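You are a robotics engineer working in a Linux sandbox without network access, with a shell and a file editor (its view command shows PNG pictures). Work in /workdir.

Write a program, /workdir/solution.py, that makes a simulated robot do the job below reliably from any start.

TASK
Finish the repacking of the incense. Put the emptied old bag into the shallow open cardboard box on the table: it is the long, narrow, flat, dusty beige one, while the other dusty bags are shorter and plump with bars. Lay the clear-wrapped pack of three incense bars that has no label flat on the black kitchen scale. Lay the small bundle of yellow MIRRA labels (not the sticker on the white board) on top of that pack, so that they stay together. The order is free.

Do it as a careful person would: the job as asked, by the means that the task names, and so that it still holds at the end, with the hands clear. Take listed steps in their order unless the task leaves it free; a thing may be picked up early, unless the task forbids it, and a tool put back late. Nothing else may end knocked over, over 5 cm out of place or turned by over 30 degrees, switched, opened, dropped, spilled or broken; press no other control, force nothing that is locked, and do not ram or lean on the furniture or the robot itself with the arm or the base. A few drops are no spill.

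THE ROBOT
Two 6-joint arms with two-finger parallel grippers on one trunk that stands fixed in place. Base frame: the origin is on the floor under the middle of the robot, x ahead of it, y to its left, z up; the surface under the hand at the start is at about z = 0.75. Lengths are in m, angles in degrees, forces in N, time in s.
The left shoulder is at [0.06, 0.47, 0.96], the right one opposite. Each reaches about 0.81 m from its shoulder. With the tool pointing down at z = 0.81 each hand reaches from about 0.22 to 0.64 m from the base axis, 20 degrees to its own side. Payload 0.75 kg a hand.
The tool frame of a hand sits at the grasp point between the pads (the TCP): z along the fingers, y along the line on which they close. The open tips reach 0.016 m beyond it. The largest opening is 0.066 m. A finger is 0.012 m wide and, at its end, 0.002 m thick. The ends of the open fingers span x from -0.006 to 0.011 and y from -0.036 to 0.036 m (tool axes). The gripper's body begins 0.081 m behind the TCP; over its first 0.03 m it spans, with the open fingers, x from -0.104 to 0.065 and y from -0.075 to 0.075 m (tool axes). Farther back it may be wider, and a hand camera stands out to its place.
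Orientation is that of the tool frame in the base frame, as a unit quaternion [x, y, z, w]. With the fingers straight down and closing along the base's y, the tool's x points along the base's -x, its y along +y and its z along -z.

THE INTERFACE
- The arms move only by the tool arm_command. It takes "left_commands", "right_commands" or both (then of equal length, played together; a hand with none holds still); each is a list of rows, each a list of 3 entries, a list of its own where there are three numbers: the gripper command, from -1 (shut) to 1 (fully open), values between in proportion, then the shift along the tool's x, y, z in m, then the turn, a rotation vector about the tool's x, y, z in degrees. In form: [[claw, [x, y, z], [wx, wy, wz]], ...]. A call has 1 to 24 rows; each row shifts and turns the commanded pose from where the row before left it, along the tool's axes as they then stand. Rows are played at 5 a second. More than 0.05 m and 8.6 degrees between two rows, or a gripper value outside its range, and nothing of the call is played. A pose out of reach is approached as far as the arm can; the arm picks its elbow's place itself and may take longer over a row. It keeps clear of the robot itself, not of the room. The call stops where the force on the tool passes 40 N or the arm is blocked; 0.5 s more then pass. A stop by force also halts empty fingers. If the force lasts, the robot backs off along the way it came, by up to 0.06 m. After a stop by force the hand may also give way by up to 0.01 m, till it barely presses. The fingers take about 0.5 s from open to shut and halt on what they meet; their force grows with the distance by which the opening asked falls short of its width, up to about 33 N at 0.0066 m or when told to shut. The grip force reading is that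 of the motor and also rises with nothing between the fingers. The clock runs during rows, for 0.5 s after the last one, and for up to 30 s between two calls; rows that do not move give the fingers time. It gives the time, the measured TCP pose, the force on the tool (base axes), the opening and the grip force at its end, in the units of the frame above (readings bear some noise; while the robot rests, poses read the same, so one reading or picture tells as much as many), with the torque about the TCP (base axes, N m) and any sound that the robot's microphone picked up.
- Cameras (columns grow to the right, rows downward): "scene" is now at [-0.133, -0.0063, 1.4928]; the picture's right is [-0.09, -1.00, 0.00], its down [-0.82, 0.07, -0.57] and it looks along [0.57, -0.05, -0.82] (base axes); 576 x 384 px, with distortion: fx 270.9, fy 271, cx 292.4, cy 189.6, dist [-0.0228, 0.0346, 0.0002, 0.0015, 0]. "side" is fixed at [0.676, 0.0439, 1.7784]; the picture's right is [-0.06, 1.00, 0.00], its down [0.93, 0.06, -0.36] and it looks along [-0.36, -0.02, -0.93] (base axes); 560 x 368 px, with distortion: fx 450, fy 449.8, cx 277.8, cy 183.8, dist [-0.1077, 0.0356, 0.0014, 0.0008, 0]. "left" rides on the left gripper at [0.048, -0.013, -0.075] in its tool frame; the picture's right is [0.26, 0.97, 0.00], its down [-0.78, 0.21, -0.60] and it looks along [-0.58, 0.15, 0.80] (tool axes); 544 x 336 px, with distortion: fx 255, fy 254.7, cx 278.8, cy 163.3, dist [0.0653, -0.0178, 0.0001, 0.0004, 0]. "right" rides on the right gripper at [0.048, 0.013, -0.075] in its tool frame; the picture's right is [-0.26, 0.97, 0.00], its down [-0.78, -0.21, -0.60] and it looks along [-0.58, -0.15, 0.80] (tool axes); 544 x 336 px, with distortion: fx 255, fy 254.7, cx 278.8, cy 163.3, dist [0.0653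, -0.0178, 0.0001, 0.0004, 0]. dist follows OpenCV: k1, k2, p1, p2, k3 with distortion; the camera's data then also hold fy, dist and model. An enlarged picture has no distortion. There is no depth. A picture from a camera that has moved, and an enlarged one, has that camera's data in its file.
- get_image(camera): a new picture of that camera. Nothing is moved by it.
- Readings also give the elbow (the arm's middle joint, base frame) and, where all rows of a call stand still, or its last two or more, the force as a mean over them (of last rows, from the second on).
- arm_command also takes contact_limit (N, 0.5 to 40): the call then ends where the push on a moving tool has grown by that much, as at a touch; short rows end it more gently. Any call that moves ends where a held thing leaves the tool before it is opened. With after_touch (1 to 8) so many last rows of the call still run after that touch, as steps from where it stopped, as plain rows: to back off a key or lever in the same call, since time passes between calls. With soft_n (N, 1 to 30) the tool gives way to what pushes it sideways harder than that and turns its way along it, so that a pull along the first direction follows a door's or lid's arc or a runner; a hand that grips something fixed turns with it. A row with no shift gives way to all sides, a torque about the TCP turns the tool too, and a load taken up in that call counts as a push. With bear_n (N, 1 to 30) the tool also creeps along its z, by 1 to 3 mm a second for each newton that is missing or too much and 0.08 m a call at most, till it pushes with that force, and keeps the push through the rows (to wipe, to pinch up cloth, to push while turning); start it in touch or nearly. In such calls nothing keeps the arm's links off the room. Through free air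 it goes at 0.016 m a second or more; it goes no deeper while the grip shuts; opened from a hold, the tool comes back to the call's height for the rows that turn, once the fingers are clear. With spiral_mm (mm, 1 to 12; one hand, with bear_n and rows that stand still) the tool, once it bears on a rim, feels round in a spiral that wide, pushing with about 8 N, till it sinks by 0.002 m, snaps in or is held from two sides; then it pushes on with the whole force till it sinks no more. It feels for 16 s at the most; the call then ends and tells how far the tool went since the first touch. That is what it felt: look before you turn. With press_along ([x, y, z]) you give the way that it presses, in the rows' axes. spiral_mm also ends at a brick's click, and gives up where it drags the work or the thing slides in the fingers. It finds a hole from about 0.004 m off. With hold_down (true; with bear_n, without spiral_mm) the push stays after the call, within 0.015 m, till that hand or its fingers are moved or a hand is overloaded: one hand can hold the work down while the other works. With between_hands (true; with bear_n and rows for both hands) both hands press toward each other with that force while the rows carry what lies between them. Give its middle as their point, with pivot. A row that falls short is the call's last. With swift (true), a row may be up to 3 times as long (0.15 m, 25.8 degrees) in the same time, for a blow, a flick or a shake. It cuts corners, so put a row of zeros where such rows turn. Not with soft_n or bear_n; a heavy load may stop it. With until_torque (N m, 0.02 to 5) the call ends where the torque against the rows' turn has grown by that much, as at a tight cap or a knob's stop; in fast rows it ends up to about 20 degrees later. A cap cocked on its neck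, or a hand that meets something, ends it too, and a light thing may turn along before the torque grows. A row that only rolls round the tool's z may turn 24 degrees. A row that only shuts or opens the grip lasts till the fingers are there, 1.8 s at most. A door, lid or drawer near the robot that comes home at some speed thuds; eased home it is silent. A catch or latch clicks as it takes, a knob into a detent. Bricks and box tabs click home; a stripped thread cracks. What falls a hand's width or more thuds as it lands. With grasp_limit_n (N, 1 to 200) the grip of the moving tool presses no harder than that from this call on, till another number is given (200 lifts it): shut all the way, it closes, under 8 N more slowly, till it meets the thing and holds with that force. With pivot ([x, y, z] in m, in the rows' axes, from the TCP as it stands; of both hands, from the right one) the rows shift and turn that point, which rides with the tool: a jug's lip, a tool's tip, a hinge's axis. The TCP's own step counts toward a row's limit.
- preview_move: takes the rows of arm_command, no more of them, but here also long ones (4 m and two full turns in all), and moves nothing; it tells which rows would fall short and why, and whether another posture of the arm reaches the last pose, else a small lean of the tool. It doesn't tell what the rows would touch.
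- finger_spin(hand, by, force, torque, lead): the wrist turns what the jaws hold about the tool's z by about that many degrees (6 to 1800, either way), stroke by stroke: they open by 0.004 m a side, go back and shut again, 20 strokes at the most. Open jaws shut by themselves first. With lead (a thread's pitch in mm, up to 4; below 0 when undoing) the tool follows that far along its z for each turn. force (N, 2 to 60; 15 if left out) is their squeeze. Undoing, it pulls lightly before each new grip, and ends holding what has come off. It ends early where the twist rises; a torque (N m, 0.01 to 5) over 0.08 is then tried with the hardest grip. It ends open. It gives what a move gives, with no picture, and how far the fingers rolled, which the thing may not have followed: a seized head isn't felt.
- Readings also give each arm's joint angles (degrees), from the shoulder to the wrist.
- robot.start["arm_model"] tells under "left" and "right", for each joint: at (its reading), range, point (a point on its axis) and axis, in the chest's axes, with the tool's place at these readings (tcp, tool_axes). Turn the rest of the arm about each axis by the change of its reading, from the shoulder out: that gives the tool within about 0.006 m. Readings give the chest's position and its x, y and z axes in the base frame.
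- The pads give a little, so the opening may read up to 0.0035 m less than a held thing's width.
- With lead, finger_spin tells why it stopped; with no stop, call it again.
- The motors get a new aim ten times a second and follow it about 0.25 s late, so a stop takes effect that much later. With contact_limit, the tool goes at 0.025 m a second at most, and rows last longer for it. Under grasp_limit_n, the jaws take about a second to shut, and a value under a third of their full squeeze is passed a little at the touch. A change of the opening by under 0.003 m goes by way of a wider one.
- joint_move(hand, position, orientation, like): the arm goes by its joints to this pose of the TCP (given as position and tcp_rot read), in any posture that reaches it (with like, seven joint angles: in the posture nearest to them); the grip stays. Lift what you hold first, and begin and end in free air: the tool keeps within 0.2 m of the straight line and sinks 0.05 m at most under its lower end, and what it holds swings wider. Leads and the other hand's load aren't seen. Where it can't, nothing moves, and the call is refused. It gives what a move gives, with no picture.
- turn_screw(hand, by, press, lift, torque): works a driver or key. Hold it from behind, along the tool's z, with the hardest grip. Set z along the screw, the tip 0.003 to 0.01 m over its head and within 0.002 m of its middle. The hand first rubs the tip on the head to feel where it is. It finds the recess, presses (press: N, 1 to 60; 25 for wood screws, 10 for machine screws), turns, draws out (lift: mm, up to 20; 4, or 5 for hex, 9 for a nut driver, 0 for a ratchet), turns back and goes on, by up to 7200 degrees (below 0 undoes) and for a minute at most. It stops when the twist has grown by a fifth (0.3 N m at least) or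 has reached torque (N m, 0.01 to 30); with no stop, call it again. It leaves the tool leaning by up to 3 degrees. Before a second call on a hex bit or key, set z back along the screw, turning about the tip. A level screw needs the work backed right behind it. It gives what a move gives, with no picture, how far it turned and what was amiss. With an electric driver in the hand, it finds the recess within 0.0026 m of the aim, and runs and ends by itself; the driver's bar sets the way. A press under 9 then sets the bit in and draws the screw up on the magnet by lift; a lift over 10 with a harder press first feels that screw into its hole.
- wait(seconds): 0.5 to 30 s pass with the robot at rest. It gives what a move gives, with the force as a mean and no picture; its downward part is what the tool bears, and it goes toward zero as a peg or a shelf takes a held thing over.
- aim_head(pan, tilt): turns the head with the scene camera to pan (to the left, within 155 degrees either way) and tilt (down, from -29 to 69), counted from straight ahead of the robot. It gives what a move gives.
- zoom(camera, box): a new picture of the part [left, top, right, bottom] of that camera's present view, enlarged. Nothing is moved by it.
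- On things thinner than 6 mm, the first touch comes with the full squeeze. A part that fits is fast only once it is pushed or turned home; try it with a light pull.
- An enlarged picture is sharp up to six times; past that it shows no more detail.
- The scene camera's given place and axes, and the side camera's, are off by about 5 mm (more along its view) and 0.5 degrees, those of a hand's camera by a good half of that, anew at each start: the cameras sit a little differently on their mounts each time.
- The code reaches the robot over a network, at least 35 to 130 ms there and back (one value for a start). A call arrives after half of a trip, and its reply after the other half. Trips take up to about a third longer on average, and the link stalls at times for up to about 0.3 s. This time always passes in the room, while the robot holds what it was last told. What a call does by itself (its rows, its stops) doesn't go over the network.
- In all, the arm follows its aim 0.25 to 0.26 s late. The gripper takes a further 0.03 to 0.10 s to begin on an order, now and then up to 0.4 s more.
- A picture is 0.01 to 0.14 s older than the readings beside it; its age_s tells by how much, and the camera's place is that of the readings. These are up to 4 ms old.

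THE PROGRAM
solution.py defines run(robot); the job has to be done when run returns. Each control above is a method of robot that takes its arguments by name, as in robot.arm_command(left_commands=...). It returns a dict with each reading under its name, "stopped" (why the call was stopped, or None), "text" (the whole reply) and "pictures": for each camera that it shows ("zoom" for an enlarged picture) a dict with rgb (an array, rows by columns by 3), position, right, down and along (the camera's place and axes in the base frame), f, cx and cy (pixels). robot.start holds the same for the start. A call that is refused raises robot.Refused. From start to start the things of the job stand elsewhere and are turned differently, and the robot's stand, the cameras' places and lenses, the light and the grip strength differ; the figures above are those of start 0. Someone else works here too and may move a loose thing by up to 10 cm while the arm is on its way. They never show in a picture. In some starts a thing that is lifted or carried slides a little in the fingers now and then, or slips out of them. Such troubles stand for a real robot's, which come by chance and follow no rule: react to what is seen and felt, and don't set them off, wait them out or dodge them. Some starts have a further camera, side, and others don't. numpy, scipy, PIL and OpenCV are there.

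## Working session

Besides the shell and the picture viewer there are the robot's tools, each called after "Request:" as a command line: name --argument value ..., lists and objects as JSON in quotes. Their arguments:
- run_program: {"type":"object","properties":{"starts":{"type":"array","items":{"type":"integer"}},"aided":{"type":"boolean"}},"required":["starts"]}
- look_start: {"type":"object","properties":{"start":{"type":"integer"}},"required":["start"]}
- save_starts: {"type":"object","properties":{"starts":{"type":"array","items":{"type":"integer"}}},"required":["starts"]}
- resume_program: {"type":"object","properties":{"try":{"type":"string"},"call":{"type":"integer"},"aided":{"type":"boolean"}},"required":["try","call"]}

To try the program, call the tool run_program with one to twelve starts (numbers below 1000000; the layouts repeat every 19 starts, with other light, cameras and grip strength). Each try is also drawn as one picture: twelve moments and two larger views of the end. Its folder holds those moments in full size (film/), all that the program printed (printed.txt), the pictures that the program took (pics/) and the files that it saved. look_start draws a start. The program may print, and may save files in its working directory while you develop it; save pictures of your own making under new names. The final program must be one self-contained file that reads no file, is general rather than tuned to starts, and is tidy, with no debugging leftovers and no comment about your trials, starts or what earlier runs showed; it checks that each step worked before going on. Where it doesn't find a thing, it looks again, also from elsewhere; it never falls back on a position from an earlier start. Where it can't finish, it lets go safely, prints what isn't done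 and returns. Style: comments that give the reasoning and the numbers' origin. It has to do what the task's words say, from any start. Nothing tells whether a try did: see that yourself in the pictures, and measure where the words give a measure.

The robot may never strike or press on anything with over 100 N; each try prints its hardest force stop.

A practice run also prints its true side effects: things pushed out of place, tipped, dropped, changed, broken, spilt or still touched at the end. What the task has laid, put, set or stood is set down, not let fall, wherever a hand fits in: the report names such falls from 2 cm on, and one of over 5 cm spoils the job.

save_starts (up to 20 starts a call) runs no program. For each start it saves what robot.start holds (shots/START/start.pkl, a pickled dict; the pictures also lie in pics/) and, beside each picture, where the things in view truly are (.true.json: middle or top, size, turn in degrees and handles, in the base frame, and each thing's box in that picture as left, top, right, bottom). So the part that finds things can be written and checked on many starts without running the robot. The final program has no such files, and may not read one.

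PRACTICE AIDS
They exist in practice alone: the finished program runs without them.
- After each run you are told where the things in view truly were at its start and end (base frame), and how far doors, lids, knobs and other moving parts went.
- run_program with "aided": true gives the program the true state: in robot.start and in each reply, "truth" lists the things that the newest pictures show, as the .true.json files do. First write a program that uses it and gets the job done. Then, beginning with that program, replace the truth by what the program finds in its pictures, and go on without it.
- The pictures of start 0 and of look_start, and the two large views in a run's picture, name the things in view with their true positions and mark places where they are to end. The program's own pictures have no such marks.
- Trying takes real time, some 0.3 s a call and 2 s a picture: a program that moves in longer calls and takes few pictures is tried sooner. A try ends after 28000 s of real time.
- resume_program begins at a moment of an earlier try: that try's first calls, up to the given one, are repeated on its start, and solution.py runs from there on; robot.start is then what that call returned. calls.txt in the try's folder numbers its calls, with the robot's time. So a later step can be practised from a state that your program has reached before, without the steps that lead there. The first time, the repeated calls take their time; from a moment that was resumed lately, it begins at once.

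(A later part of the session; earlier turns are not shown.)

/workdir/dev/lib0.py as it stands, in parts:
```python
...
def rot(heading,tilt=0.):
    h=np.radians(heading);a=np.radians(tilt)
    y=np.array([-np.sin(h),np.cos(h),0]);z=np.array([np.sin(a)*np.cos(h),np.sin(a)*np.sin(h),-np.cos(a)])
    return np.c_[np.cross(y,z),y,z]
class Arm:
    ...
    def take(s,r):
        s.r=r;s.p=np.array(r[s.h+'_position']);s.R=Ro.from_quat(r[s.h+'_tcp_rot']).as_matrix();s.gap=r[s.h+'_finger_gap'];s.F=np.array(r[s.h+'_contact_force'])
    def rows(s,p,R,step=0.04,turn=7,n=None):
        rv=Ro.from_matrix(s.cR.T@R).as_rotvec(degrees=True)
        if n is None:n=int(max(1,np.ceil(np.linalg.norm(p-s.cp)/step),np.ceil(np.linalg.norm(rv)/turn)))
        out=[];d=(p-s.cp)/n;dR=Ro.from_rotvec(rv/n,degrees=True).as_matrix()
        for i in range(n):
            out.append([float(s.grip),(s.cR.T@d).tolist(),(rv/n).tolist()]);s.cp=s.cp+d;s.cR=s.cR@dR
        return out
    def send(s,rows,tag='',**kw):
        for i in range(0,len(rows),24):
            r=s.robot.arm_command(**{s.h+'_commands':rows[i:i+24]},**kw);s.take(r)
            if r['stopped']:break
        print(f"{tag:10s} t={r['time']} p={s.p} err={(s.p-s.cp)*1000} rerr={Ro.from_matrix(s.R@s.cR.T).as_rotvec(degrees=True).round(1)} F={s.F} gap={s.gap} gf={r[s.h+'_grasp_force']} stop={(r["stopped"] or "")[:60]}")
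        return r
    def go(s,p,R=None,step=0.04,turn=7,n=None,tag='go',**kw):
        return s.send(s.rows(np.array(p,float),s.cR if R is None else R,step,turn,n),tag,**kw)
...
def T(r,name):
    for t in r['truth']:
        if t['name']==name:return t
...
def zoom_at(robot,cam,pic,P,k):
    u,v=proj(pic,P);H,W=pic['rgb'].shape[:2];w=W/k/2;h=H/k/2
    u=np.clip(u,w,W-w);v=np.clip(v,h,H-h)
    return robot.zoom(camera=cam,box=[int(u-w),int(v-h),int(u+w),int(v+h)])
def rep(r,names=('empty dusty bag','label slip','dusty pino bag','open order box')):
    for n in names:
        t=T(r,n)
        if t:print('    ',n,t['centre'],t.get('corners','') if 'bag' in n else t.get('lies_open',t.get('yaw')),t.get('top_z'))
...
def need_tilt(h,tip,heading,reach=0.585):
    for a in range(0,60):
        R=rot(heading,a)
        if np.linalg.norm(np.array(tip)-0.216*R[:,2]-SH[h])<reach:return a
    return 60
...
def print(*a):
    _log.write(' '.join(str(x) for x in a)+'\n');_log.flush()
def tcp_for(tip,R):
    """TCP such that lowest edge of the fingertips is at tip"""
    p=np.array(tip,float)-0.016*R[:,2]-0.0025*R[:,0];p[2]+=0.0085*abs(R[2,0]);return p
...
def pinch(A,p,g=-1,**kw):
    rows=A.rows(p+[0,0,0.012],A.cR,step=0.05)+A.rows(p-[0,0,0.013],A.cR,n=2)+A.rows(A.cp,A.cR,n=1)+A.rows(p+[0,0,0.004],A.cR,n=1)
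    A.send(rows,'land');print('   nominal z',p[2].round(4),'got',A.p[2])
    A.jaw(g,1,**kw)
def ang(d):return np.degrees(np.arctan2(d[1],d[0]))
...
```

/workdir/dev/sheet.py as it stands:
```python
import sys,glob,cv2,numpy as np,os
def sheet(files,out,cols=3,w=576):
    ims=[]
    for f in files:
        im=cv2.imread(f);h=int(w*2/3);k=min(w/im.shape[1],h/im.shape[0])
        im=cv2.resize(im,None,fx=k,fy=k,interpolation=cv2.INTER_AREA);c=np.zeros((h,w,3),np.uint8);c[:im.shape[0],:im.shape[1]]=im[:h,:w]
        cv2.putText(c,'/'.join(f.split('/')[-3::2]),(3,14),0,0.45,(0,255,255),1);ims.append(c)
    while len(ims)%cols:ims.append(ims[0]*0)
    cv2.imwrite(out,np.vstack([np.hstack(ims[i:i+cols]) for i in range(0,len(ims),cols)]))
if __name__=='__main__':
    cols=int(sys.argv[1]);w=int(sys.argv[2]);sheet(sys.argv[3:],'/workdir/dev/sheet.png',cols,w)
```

View /workdir/dev/sheet.png

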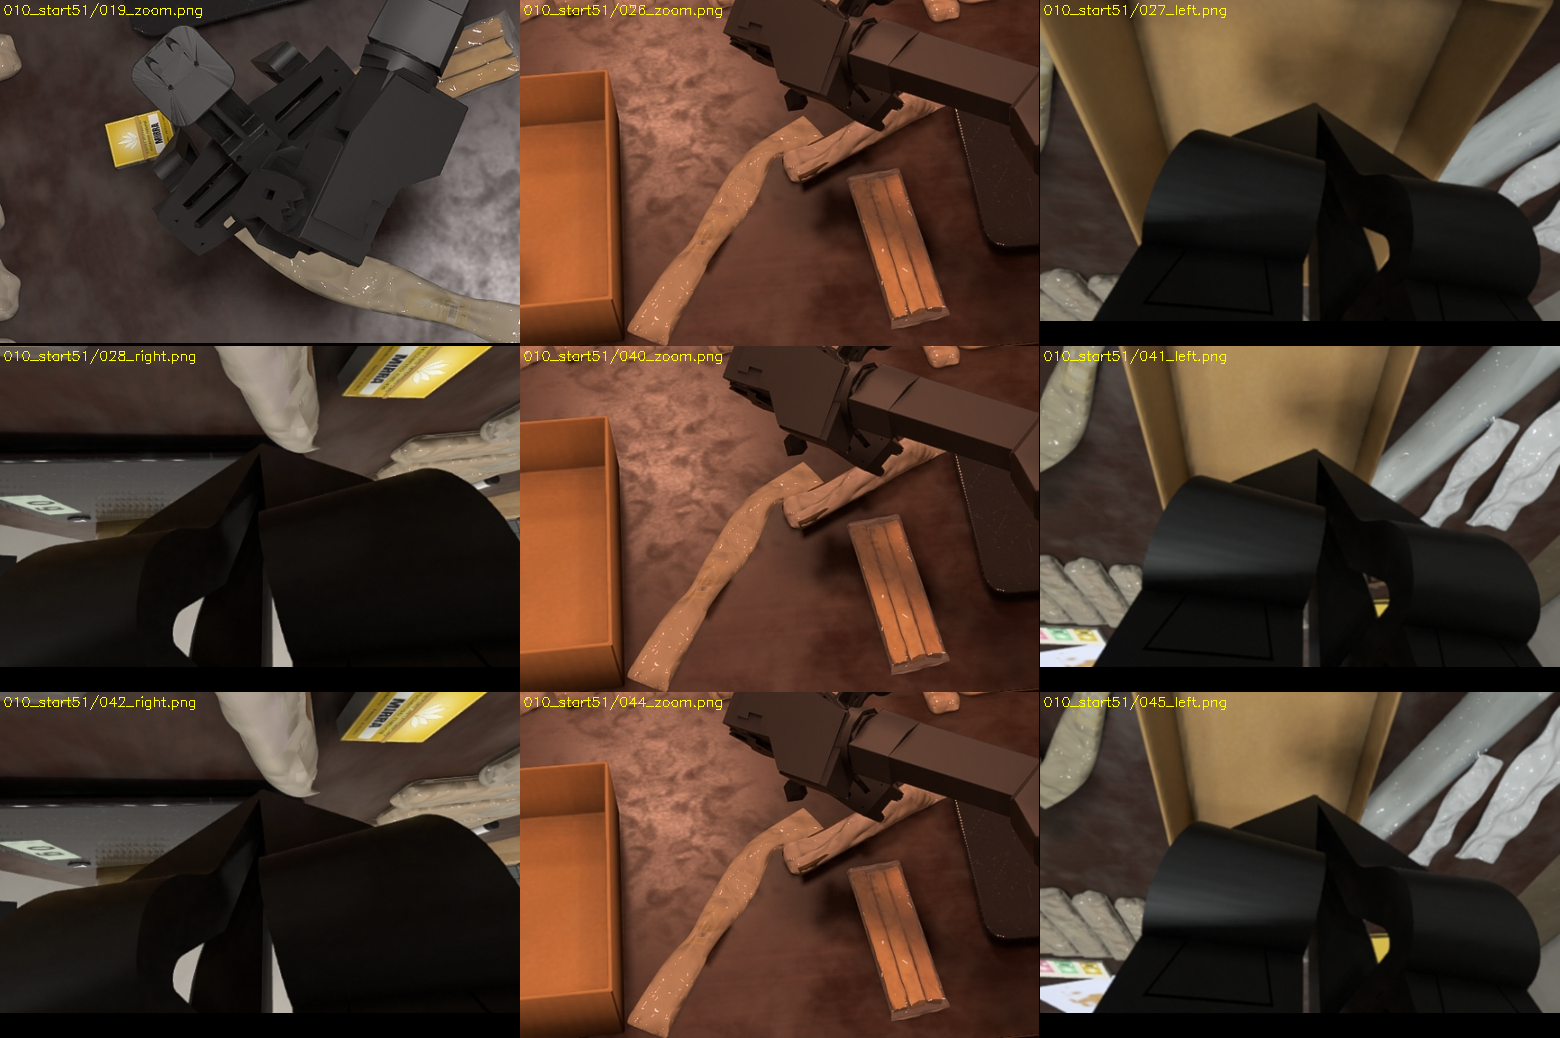

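```bash
cd /workdir; cat > dev/e7.py <<'E'
def ht(R):
    y=R[:,1];h=np.degrees(np.arctan2(-y[0],y[1]));d=np.array([np.cos(np.radians(h)),np.sin(np.radians(h)),0])
    return h,np.degrees(np.arctan2(R[:,2]@d,-R[2,2]))
def glide(A,p,h,a):
    h0,a0=ht(A.cR);p0=A.cp.copy();p=np.array(p,float)
    n=int(max(1,np.ceil(np.linalg.norm(p-p0)/0.045),np.ceil(np.hypot(h-h0,a-a0)/7.5)));rows=[]
    for i in range(1,n+1):rows+=A.rows(p0+(p-p0)*i/n,rot(h0+(h-h0)*i/n,a0+(a-a0)*i/n),turn=8.5,step=0.049)
    r=A.send(rows,'glide')
    if r['stopped']:print(r['text']);raise SystemExit
def run(robot):
    L=Arm(robot,'left');Rr=Arm(robot,'right')
    sc=robot.get_image(camera='scene')['pictures']['scene']
    def look(tag,P):
        print(tag)
        r=zoom_at(robot,'scene',sc,P,5);rep(r,['empty dusty bag','dusty pino bag']);robot.get_image(camera='left');robot.get_image(camera='right')
    ne=np.array([0.457,-0.043,0.75]);d=np.array([0.087,-0.163,0]);d/=np.linalg.norm(d)
    gr=ne+0.16*d;hr=ang(-d);RR=rot(hr,40);pr=tcp_for(gr,RR)
    glide(Rr,pr+[0,0,0.12],25,0);glide(Rr,pr+[0,0,0.07],hr,40)
    pinch(Rr,pr)
    r=zoom_at(robot,'scene',sc,ne,5);rep(r);b=T(r,'empty dusty bag')
    cs=np.array(b['corners']);o=np.argsort(-cs[:,0]);fe=cs[o[:2]].mean(0);fe[2]=0.75;e=cs[o[0]]-cs[o[1]];e=np.array([e[1],-e[0],0]);e*=np.sign(e[0])/np.linalg.norm(e)
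    gl=fe-0.016*e+0.006*np.array([-e[1],e[0],0]);hl=ang(e);al=max(35,need_tilt('left',gl,hl,0.59));Rl=rot(hl,al);pl=tcp_for(gl,Rl);print('left',gl,hl,al)
    L.grip=0.35
    glide(L,pl+[-0.02,0.03,0.08],hl,al);look('hover',ne)
    pinch(L,pl);look('held',ne)
    L.go(L.cp+[0,0.0,0.03],n=1)
    for k in range(6):
        L.go(L.cp+np.array([0,0.7,0.7])*0.025,step=0.015,tag='pull');Rr.take(L.r);print('    R',Rr.p,Rr.F,Rr.gap);look('pull',ne)
E
cat dev/lib0.py dev/e7.py > solution.py; python3 -m py_compile solution.py
```

```text
(no output)
```

Request:
resume_program --try "runs/010_start51" --call 15 --aided true

```text
start 51: the program ran to its end; ended at 47 s after 40 calls; force stops 3, the hardest at 48 N; side effects: bag pino bar2 was pushed out of place; bag pino bar1 was pushed out of place; label slip was pushed out of place; bag pino was pushed out of place; bag pino slip was pushed out of place; old bag is still touched; picture: runs/011_start51/film.png
truly, at the start (base frame, m): empty dusty bag middle [0.504, 0.066, 0.756]; order box top [0.418, 0.226, 0.756], turned -89.0 degrees; unlabelled incense pack middle [0.361, -0.134, 0.756], turned -84.0 degrees; kitchen scale pan top [0.468, -0.3, 0.768], turned -90.0 degrees; bundle of mirra labels middle [0.59, -0.117, 0.755], turned -73.0 degrees; label slip middle [0.479, 0.065, 0.751], its own corners [[0.455, 0.074, 0.751], [0.456, 0.053, 0.751], [0.504, 0.057, 0.751], [0.502, 0.077, 0.751]], 100% lying open; open order box middle [0.418, 0.226, 0.787], turned -89.0 degrees; kitchen scale tare button middle [0.364, -0.355, 0.769], slid to -0.0 (shut 0.0, open 0.002); kitchen scale middle [0.45, -0.3, 0.759], turned -90.0 degrees; packing tape roll middle [0.387, -0.471, 0.774], turned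 -90.0 degrees; pino incense bar middle [0.69, 0.055, 0.756], turned -82.0 degrees; pino incense bar middle [0.695, 0.039, 0.756], turned -82.0 degrees; dusty pino bag middle [0.705, 0.049, 0.757]
truly, at the end (base frame, m): empty dusty bag middle [0.391, -0.013, 0.776]; order box top [0.418, 0.226, 0.756], turned -89.0 degrees; unlabelled incense pack middle [0.361, -0.134, 0.756], turned -84.0 degrees; kitchen scale pan top [0.468, -0.3, 0.768], turned -90.0 degrees; bundle of mirra labels middle [0.63, -0.103, 0.755], turned -74.0 degrees; pino label slip middle [0.505, -0.105, 0.78], its own corners [[0.492, -0.083, 0.782], [0.492, -0.085, 0.785], [0.506, -0.13, 0.778], [0.505, -0.128, 0.772]], 57% lying open; dusty pino bag middle [0.5, -0.098, 0.778]; pino incense bar middle [0.489, -0.094, 0.771], turned -156.0 degrees; pino incense bar middle [0.509, -0.083, 0.773], turned -162.0 degrees; label slip middle [0.371, -0.015, 0.765], its own corners [[0.347, -0.004, 0.761], [0.346, -0.024, 0.766], [0.394, -0.025, 0.768], [0.395, -0.005, 0.763]], 100% lying open; kitchen scale middle [0.45, -0.3, 0.759], turned -90.0 degrees; wide copal incense bar middle [0.743, -0.224, 0.756], turned -83.0 degrees; kitchen scale tare button middle [0.364, -0.355, 0.769], slid to -0.0 (shut 0.0, open 0.002); dusty copal bag middle [0.771, -0.221, 0.756]; open order box middle [0.418, 0.226, 0.787], turned -89.0 degrees; narrow copal label slip middle [0.774, -0.22, 0.761], its own corners [[0.749, -0.212, 0.761], [0.751, -0.234, 0.761], [0.799, -0.228, 0.761], [0.796, -0.207, 0.761]], 100% lying open
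truly, parts that move: kitchen scale tare button slides from 0 (shut) to 2 (open) mm: -0 at the start, -0 to -0 on the way, -0 at the end
```

```bash
cd /workdir; cut -c1-220 runs/011_start51/log.txt | sed 's/  */ /g; s/rerr=\[[^]]*\]//' | grep -v 'dusty pino'; python3 dev/sheet.py 3 520 $(ls runs/011_start51/pics/*.png | tail -21 | sed -n '1,3p;10,15p;19,21p')
```

```text
glide t=25.9 p=[ 0.5357 -0.1908 0.9089] err=[-0.58 0.7361 19.5726]  F=[-21.2 -11.5 -2.6] gap=0.066 gf=0.1 stop=
glide t=29.3 p=[ 0.5353 -0.1882 0.8585] err=[-0.98 3.3361 19.1726]  F=[-21.6 -5.1 1.9] gap=0.066 gf=0.0 stop=
land t=31.0 p=[ 0.5365 -0.1871 0.7805] err=[0.22 4.4361 7.1726]  F=[10.6 3.7 -4.3] gap=0.066 gf=0.1 stop=
 nominal z 0.7693 got 0.7805
jaw t=32.0 p=[ 0.5359 -0.1874 0.78 ] err=[-0.38 4.1361 6.6726]  F=[22.6 6.6 -0.7] gap=0.0283 gf=25.7 stop=
 empty dusty bag [0.41, 0.017, 0.759] [[0.53, -0.065, 0.754], [0.298, 0.114, 0.751], [0.277, 0.077, 0.753], [0.495, -0.084, 0.75]] 0.776
 open order box [0.418, 0.226, 0.787] -89.0 None
left [ 0.5101 -0.0576 0.75 ] -61.50436138175504 35
glide t=34.8 p=[ 0.4856 -0.0215 0.8642] err=[-1.1383 -0.1899 14.7842]  F=[-14.9 15.8 2.6] gap=0.0439 gf=0.1 stop=
hover
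 empty dusty bag [0.41, 0.017, 0.758] [[0.529, -0.065, 0.755], [0.299, 0.114, 0.752], [0.277, 0.077, 0.753], [0.494, -0.084, 0.75]] 0.776
land t=36.8 p=[ 0.5095 -0.051 0.7737] err=[2.7617 0.3101 0.2842]  F=[-3.8 4.5 -1.8] gap=0.0443 gf=0.1 stop=
 nominal z 0.7694 got 0.7737
jaw t=37.8 p=[ 0.5065 -0.0534 0.7738] err=[-0.2383 -2.0899 0.3842]  F=[-4. 3.8 0. ] gap=0.0015 gf=26.0 stop=
held
 empty dusty bag [0.416, 0.018, 0.758] [[0.52, -0.063, 0.762], [0.305, 0.114, 0.751], [0.284, 0.077, 0.753], [0.494, -0.082, 0.75]] 0.774
go t=38.8 p=[ 0.5043 -0.051 0.7872] err=[ -2.4383 0.3101 -16.2158]  F=[ 12.1 -14.4 -10.1] gap=0.0015 gf=26.4 stop=
pull t=40.0 p=[ 0.4996 -0.0391 0.8075] err=[ -7.1383 -5.2899 -13.4158]  F=[ 21.2 -26.6 -7.1] gap=0.0015 gf=26.1 stop=
 R [ 0.5347 -0.1846 0.7811] [13.1 6. -4.5] 0.0287
pull
 empty dusty bag [0.4, 0.0, 0.771] [[0.5, -0.017, 0.782], [0.271, 0.064, 0.75], [0.258, 0.023, 0.756], [0.497, -0.069, 0.777]] 0.797
pull t=41.2 p=[ 0.4949 -0.0269 0.8252] err=[-11.8383 -10.5899 -13.2158]  F=[ 18.5 -26.8 -7.7] gap=0.0015 gf=25.8 stop=
 R [ 0.5323 -0.1791 0.7824] [11.9 8.6 -4.8] 0.0287
pull
 empty dusty bag [0.396, -0.009, 0.782] [[0.496, -0.009, 0.799], [0.262, 0.034, 0.751], [0.254, -0.007, 0.759], [0.498, -0.059, 0.794]] 0.814
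pull t=42.6 p=[ 0.4913 -0.0202 0.8305] err=[-15.4383 -21.3899 -25.4158]  F=[-0.9 -5.4 -1.2] gap=0.0015 gf=26.0 stop=stopped in row 2 (left hand): the force on the tool passed i
 R [ 0.5314 -0.1767 0.7831] [9.7 3.3 1.7] 0.023
pull
 empty dusty bag [0.395, -0.017, 0.784] [[0.492, -0.005, 0.803], [0.258, 0.007, 0.75], [0.255, -0.034, 0.761], [0.497, -0.054, 0.798]] 0.819
pull t=44.1 p=[ 0.4913 -0.0202 0.8305] err=[-15.4383 -38.8899 -42.9158]  F=[ 0.7 -7. -2.5] gap=0.0015 gf=25.9 stop=stopped in row 2 (left hand): the force on the tool passed i
 R [ 0.5314 -0.1766 0.7831] [8.6 2.7 0.7] 0.0226
pull
 empty dusty bag [0.395, -0.018, 0.784] [[0.492, -0.005, 0.803], [0.258, 0.007, 0.75], [0.255, -0.034, 0.761], [0.497, -0.054, 0.798]] 0.819
pull t=45.4 p=[ 0.4905 -0.0199 0.8303] err=[-16.2383 -56.0899 -60.6158]  F=[-16.9 11. -2.2] gap=0.0015 gf=25.8 stop=stopped in row 2 (left hand): the force on the tool passed i
 R [ 0.5316 -0.1764 0.7833] [7.5 3.3 1.1] 0.0178
pull
 empty dusty bag [0.394, -0.018, 0.784] [[0.492, -0.005, 0.803], [0.257, 0.007, 0.751], [0.254, -0.035, 0.76], [0.496, -0.055, 0.795]] 0.818
pull t=46.6 p=[ 0.4861 -0.0089 0.8304] err=[-20.6383 -62.5899 -78.0158]  F=[ 18.1 -22.3 -9.2] gap=0.0015 gf=25.5 stop=
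 R [ 0.5294 -0.1713 0.7843] [ 4.5 4.2 -0.2] 0.0017
pull
 empty dusty bag [0.39, -0.013, 0.776] [[0.495, -0.045, 0.795], [0.484, 0.007, 0.801], [0.251, 0.005, 0.751], [0.252, -0.038, 0.754]] 0.819
```

View /workdir/dev/sheet.png

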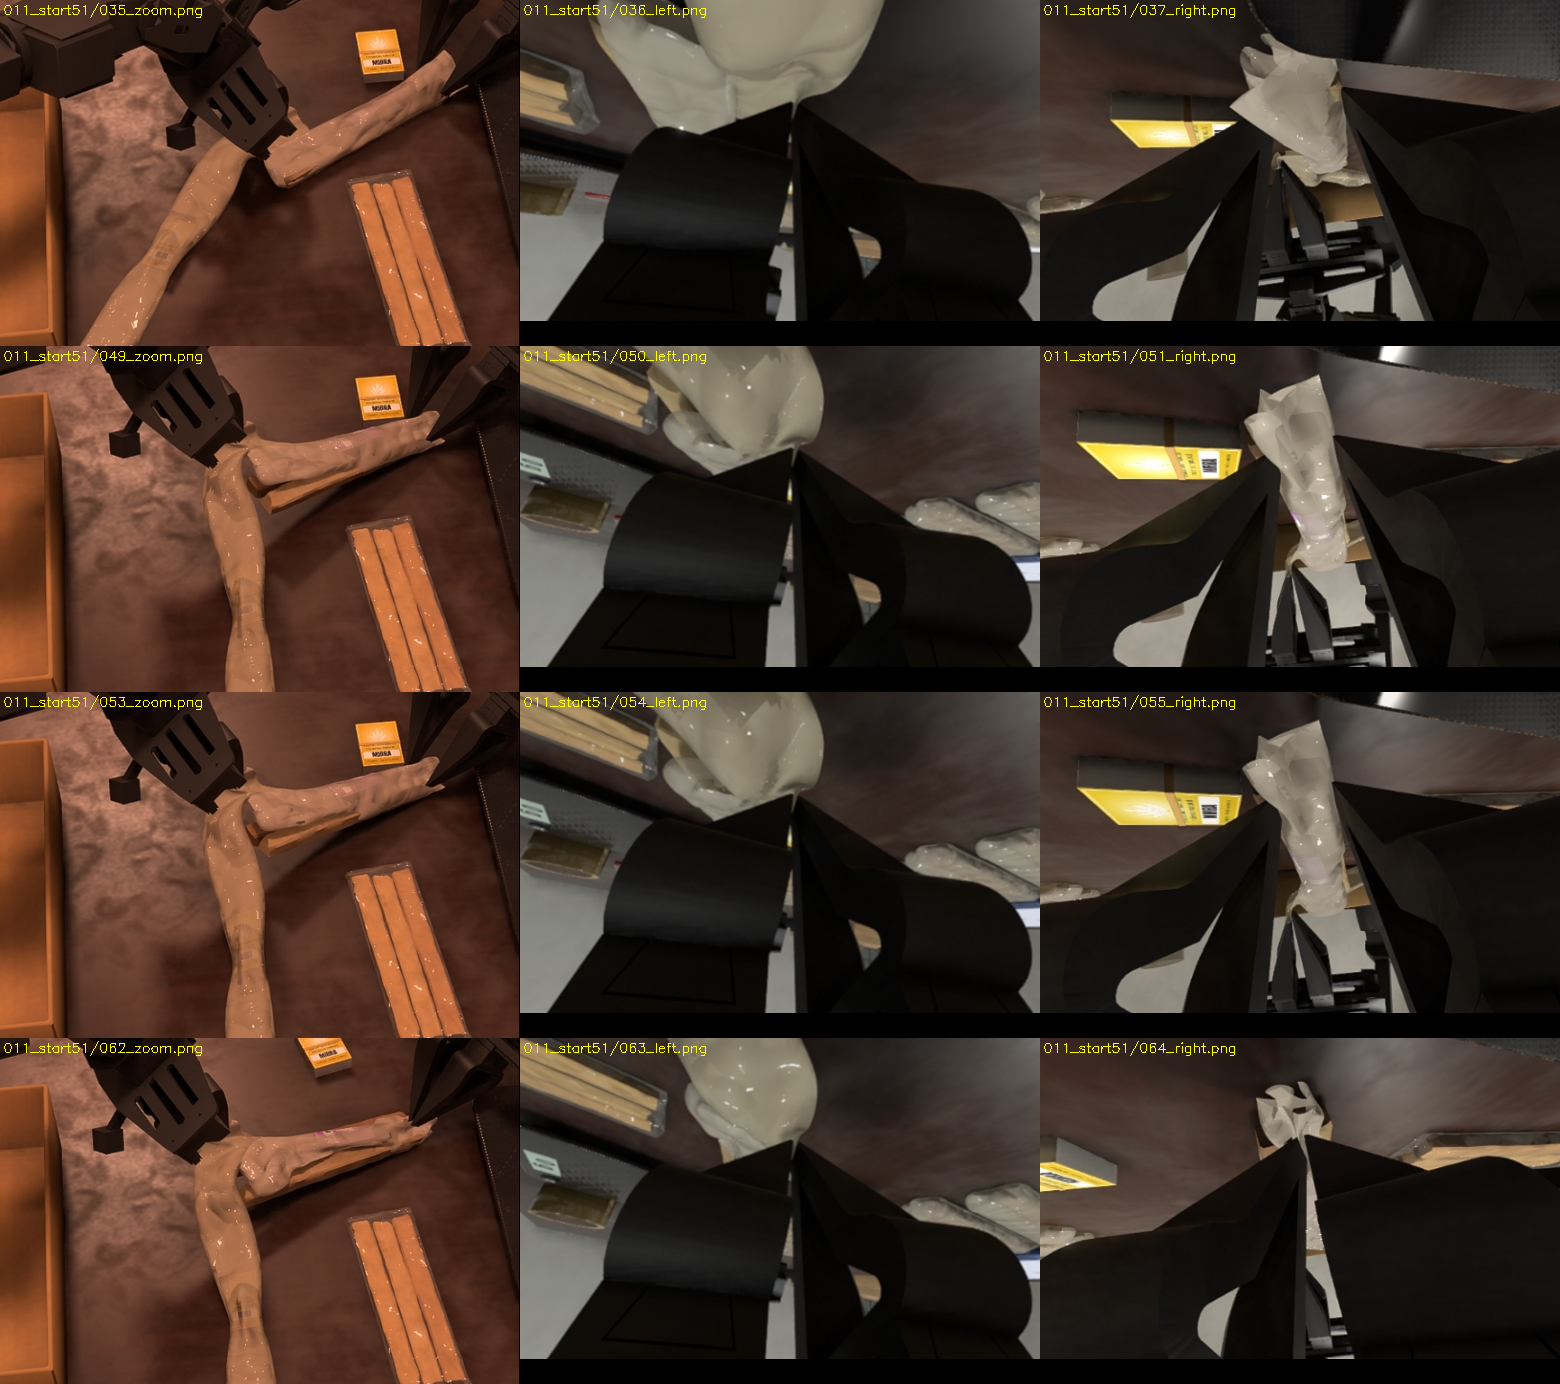

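```bash
cd /workdir; ls runs/004_start0/film runs/004_start0/pics | tr '\n' ' '; python3 dev/sheet.py 3 560 $(ls runs/004_start0/pics/*.png | tail -6)
```

```text
runs/004_start0/film: 00_0s.png 01_4s.png 02_9s.png 03_9s.png 04_15s.png 05_21s.png 06_26s.png 07_32s.png 08_38s.png 09_38s.png 10_44s.png 11_47s.png  runs/004_start0/pics: 000_left.json 000_left.png 000_right.json 000_right.png 000_scene.json 000_scene.png 000_side.json 000_side.png 003_scene.json 003_scene.png 021_left.json 021_left.png 028_left.json 028_left.png 030_left.json 030_left.png 031_zoom.json 031_zoom.png 033_zoom.json 033_zoom.png 036_zoom.json 036_zoom.png 038_zoom.json 038_zoom.png 039_left.json 039_left.png 041_zoom.json 041_zoom.png 044_zoom.json 044_zoom.png 046_zoom.json 046_zoom.png 048_zoom.json 048_zoom.png 053_zoom.json 053_zoom.png 054_zoom.json 054_zoom.png 
```

View /workdir/dev/sheet.png

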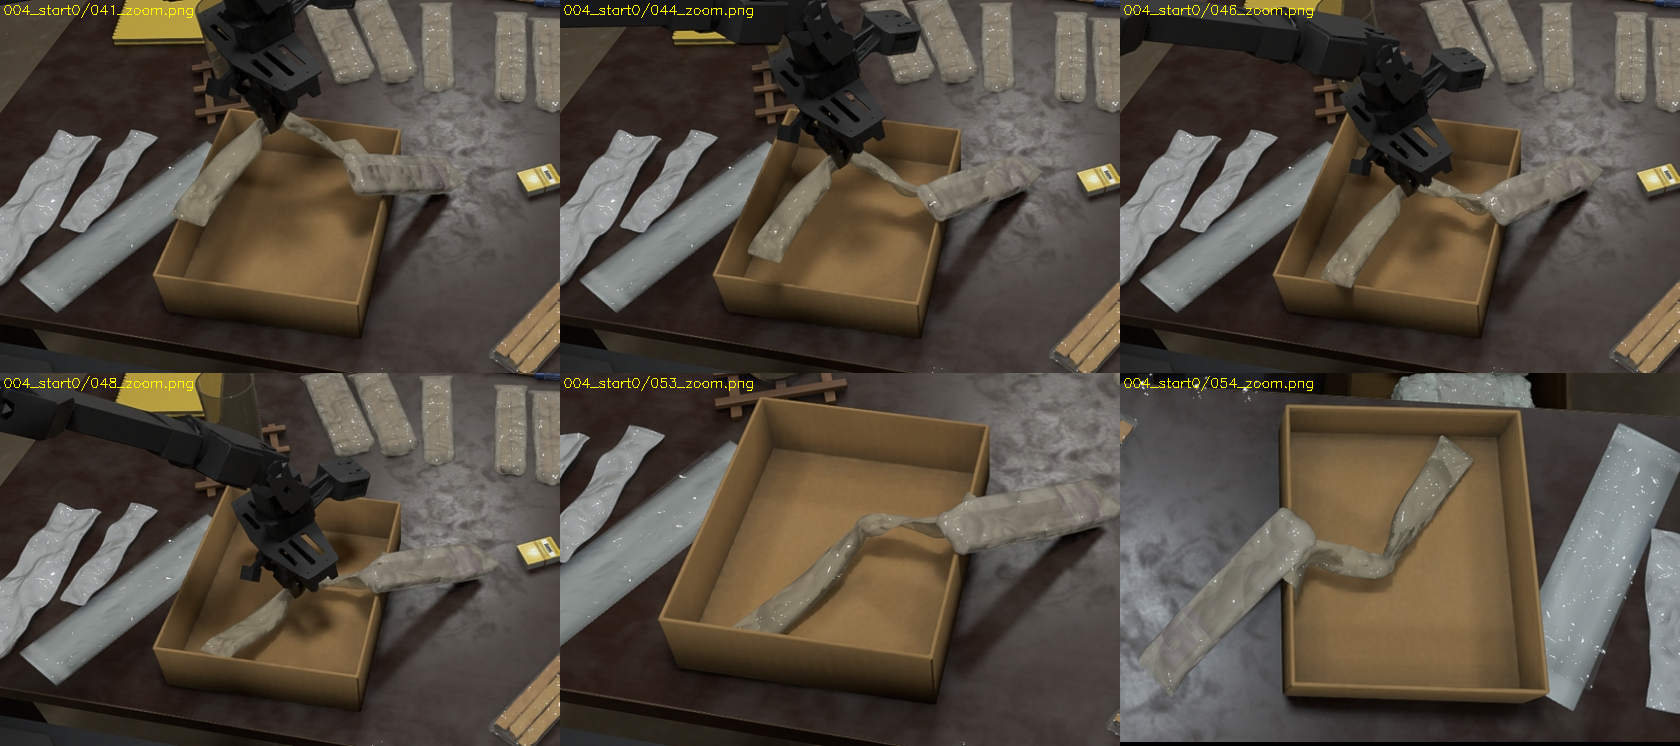

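```bash
cd /workdir; cat runs/007_start9/pics/005_zoom.json; echo; cat runs/007_start9/pics/016_left.json 2>/dev/null || cat $(ls runs/007_start9/pics/*left.json | tail -1); echo; python3 - <<'E'
import pickle
st=pickle.load(open('/workdir/shots/43/start.pkl','rb'))
print({k:v for k,v in st['pictures']['left'].items() if k!='rgb'});print([k for k in st])
E
cat > dev/ortho.py <<'E'
import json,glob,cv2,numpy as np
def load(f):
    j=json.load(open(f[:-4]+'.json'));j['rgb']=cv2.imread(f)[:,:,::-1].copy();return j
def ortho(pics,z=0.76,res=0.002,X=(0.2,0.95),Y=(-0.6,0.65)):
    xs=np.arange(X[1],X[0],-res);ys=np.arange(Y[1],Y[0],-res)
    P=np.stack([*np.meshgrid(xs,ys,indexing='ij'),np.full((len(xs),len(ys)),z)],-1)
    out=np.zeros(P.shape,np.uint8)
    for p in pics:
        d=P-p['position'];w=d@np.array(p['along']);u=p['cx']+p['f']*(d@np.array(p['right']))/w;v=p['cy']+p['f']*(d@np.array(p['down']))/w
        H,W=p['rgb'].shape[:2];m=(u>0)&(u<W-1)&(v>0)&(v<H-1)
        out[m]=cv2.remap(p['rgb'],u.astype('f4'),v.astype('f4'),1)[m]
    return out
RUNS=[f'runs/006_start{i}' for i in range(1,5)]+[f'runs/007_start{i}' for i in range(5,17)]
if __name__=='__main__':
    ims=[]
    for r in RUNS:
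        pics=[load(f'{r}/pics/{i:03d}_zoom.png') for i in range(4,11)]
        o=ortho(pics,res=0.003).copy();cv2.putText(o,r[-7:],(3,14),0,0.5,(0,255,255),1);ims.append(o)
    cv2.imwrite('dev/sheet.png',np.vstack([np.hstack(ims[i:i+4]) for i in range(0,16,4)])[:,:,::-1])
E
python3 dev/ortho.py
```

```text
{"position": [-0.1278, -0.0, 1.4993], "right": [-0.0005, -1.0, 0.0], "down": [-0.7668, 0.0004, -0.6419], "along": [0.6419, -0.0004, -0.7668], "f": 1242.5, "cx": 710.5, "cy": 56.7, "age_s": 0.045}
{"position": [0.5576, 0.0856, 0.9141], "right": [0.4107, 0.8967, -0.1647], "down": [0.3181, 0.0283, 0.9476], "along": [0.8545, -0.4416, -0.2736], "f": 255.0, "cx": 278.8, "cy": 163.3, "fy": 254.7, "dist": [0.0653, -0.0178, 0.0001, 0.0004, 0], "model": "radial", "age_s": 0.04}
{'position': array([0.3003, 0.0548, 1.0798]), 'right': array([-0.2535,  0.9673,  0.0117]), 'down': array([0.7814, 0.1976, 0.5919]), 'along': array([ 0.5703,  0.1592, -0.8059]), 'f': 255.0, 'cx': 278.8, 'cy': 163.3, 'fy': 254.7, 'dist': array([ 0.0653, -0.0178,  0.0001,  0.0004,  0.    ]), 'model': 'radial', 'age_s': 0.048}
['stopped', 'text', 'time', 'left_position', 'left_tcp_rot', 'left_contact_force', 'left_torque', 'left_finger_gap', 'left_grasp_force', 'left_joint angles', 'left_elbow', 'right_position', 'right_tcp_rot', 'right_contact_force', 'right_torque', 'right_finger_gap', 'right_grasp_force', 'right_joint angles', 'right_elbow', 'chest position', 'chest axes', 'head pan, tilt', 'pictures', 'arm_model']
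```

View /workdir/dev/sheet.png

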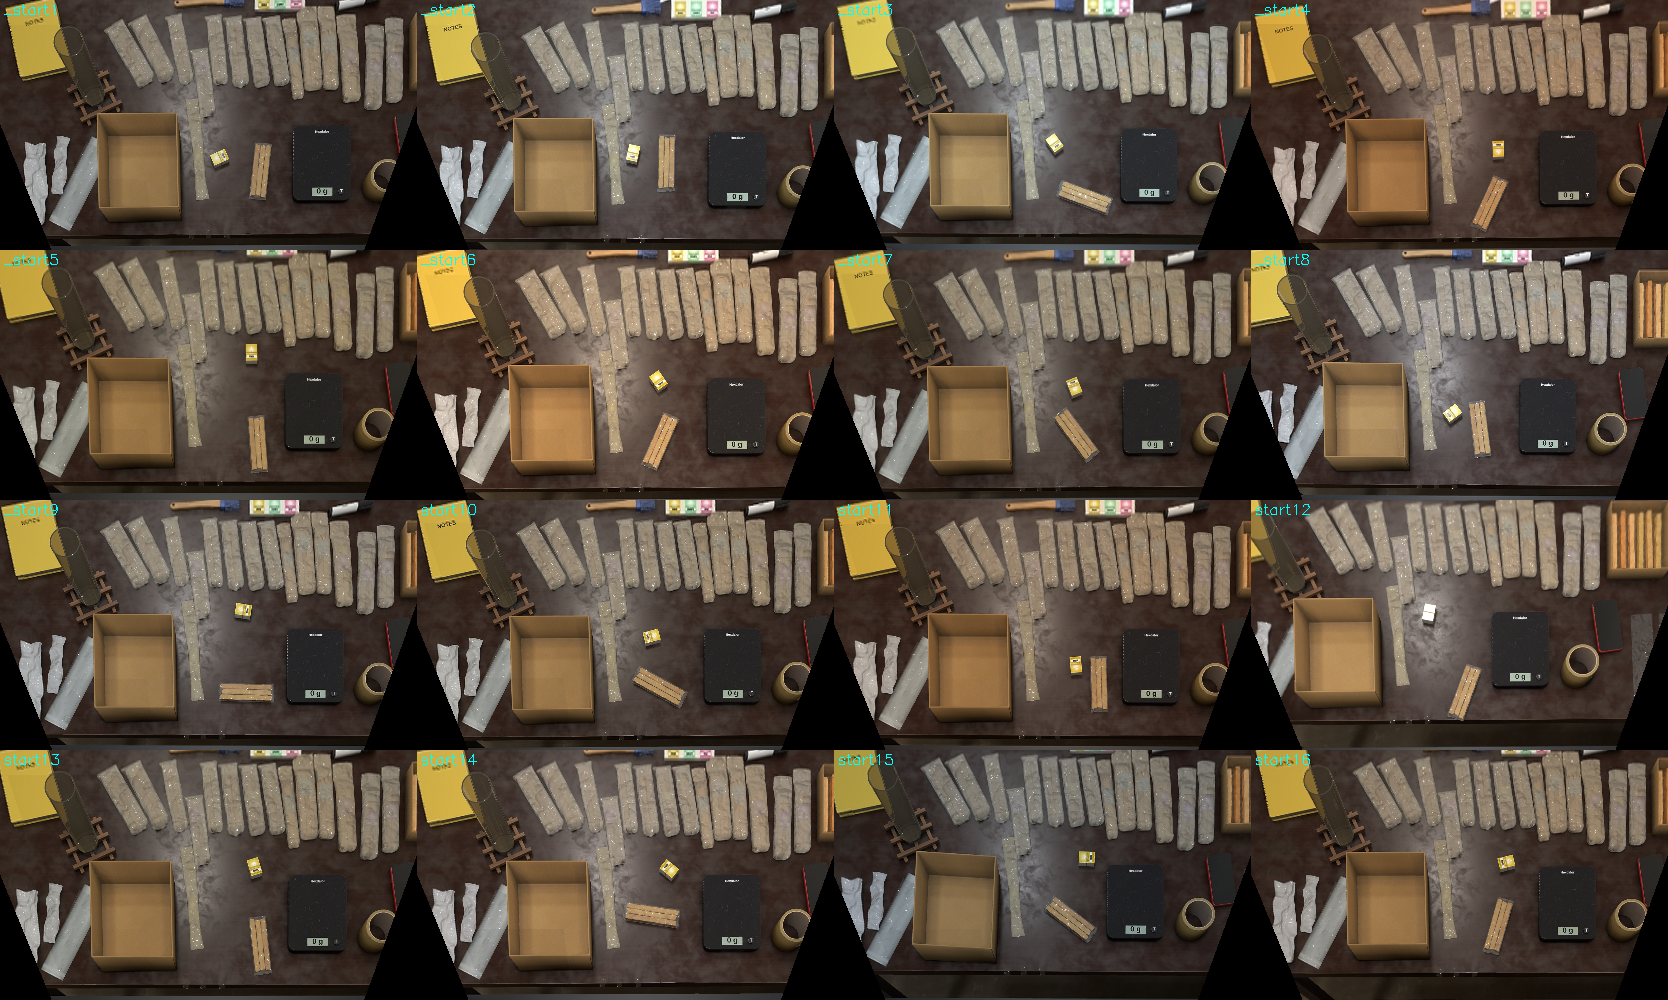

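Request:
save_starts --starts '[100,101,102,103,104,105,106,107,108,109,110,111,112,113,114,115,116,117,118,119]'

```text
shots/100: start.pkl, pics/000_scene.true.json, pics/000_right.true.json, pics/000_left.true.json, pics/000_side.true.json
shots/101: start.pkl, pics/000_scene.true.json, pics/000_right.true.json, pics/000_left.true.json, pics/000_side.true.json
shots/102: start.pkl, pics/000_scene.true.json, pics/000_right.true.json, pics/000_left.true.json, pics/000_side.true.json
shots/103: start.pkl, pics/000_scene.true.json, pics/000_right.true.json, pics/000_left.true.json, pics/000_side.true.json
shots/104: start.pkl, pics/000_scene.true.json, pics/000_right.true.json, pics/000_left.true.json, pics/000_side.true.json
shots/105: start.pkl, pics/000_scene.true.json, pics/000_right.true.json, pics/000_left.true.json, pics/000_side.true.json
shots/106: start.pkl, pics/000_scene.true.json, pics/000_right.true.json, pics/000_left.true.json, pics/000_side.true.json
shots/107: start.pkl, pics/000_scene.true.json, pics/000_right.true.json, pics/000_left.true.json, pics/000_side.true.json
shots/108: start.pkl, pics/000_scene.true.json, pics/000_right.true.json, pics/000_left.true.json, pics/000_side.true.json
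shots/109: start.pkl, pics/000_scene.true.json, pics/000_right.true.json, pics/000_left.true.json, pics/000_side.true.json
shots/110: start.pkl, pics/000_scene.true.json, pics/000_right.true.json, pics/000_left.true.json, pics/000_side.true.json
shots/111: start.pkl, pics/000_scene.true.json, pics/000_right.true.json, pics/000_left.true.json, pics/000_side.true.json
shots/112: start.pkl, pics/000_scene.true.json, pics/000_right.true.json, pics/000_left.true.json, pics/000_side.true.json
shots/113: start.pkl, pics/000_scene.true.json, pics/000_right.true.json, pics/000_left.true.json, pics/000_side.true.json
shots/114: start.pkl, pics/000_scene.true.json, pics/000_right.true.json, pics/000_left.true.json, pics/000_side.true.json
shots/115: start.pkl, pics/000_scene.true.json, pics/000_right.true.json, pics/000_left.true.json, pics/000_side.true.json
shots/116: start.pkl, pics/000_scene.true.json, pics/000_right.true.json, pics/000_left.true.json, pics/000_side.true.json
shots/117: start.pkl, pics/000_scene.true.json, pics/000_right.true.json, pics/000_left.true.json, pics/000_side.true.json
shots/118: start.pkl, pics/000_scene.true.json, pics/000_right.true.json, pics/000_left.true.json, pics/000_side.true.json
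shots/119: start.pkl, pics/000_scene.true.json, pics/000_right.true.json, pics/000_left.true.json, pics/000_side.true.json
```

```bash
cd /workdir; python3 - <<'E'
import cv2,numpy as np
S=list(range(100,120))+[43,51,55,56,47,62,70,75]
a=[cv2.resize(cv2.imread(f'shots/{s}/pics/000_scene.png')[60:260,110:470],(240,133),interpolation=cv2.INTER_AREA) for s in S]
b=[cv2.resize(cv2.imread(f'shots/{s}/pics/000_right.png')[:220,100:500],(240,133),interpolation=cv2.INTER_AREA) for s in S]
rows=[]
for i in range(0,28,7):rows+=[np.hstack(a[i:i+7]),np.hstack(b[i:i+7])]
cv2.imwrite('dev/sheet.png',np.vstack(rows))
E
```

```text
(no output)
```

View /workdir/dev/sheet.png

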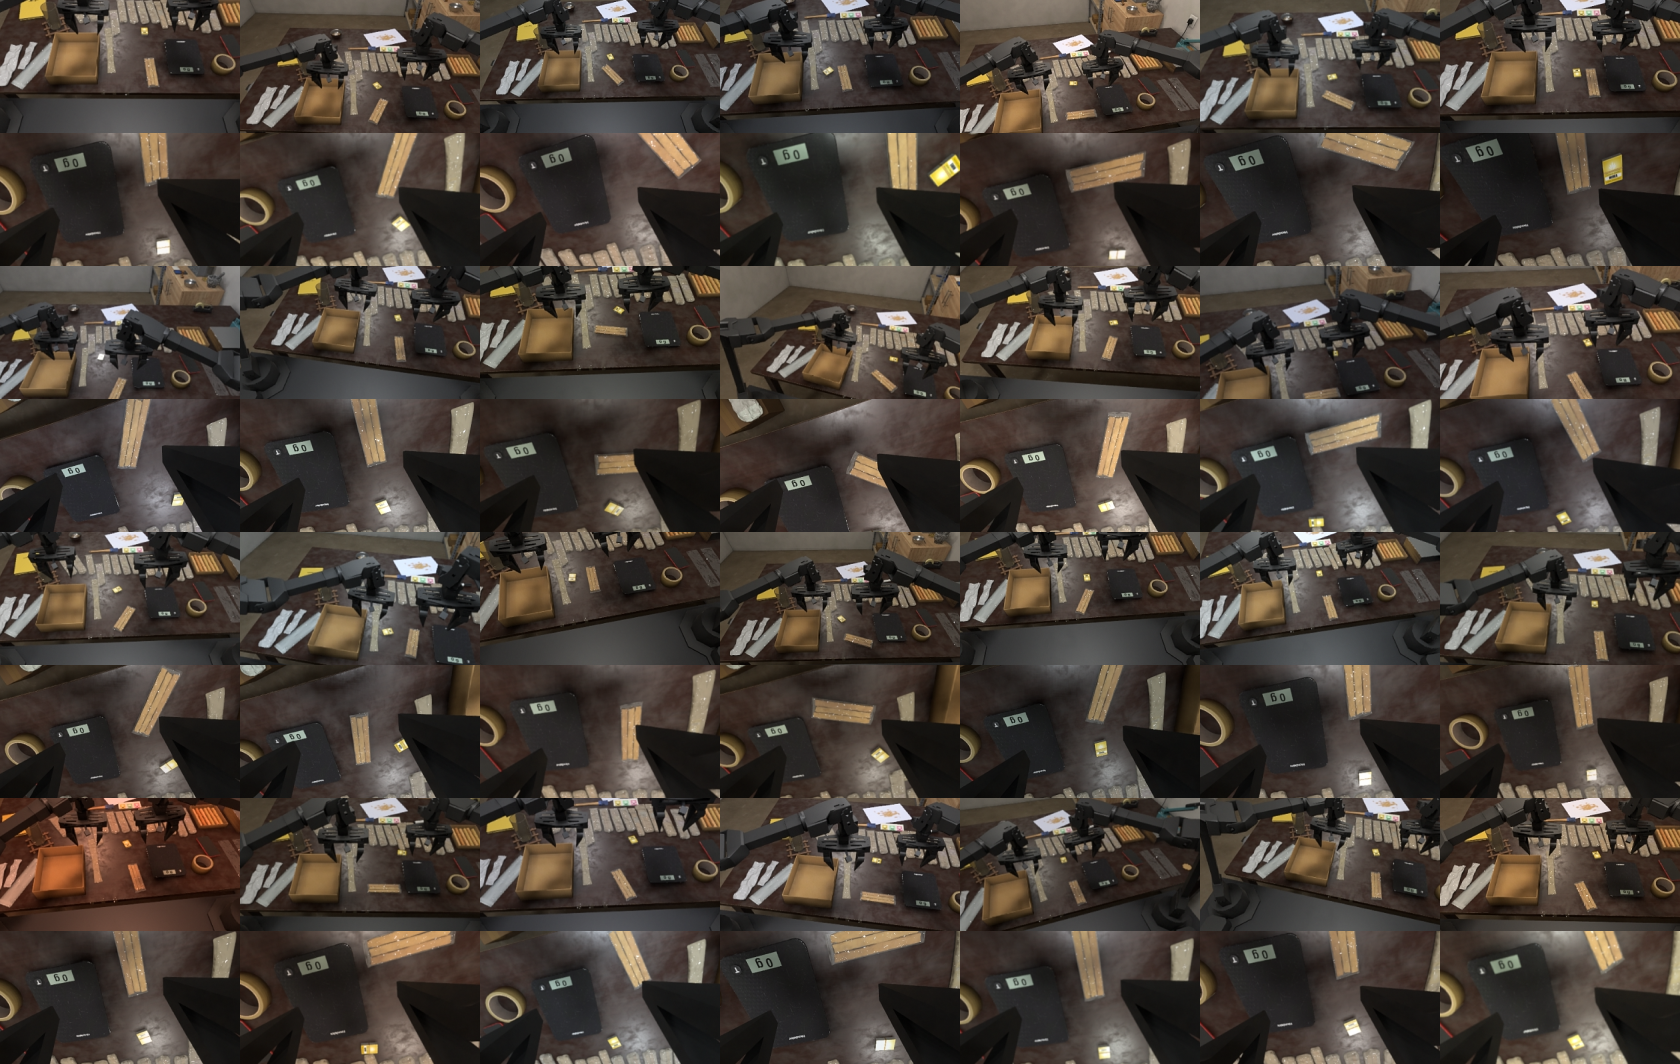

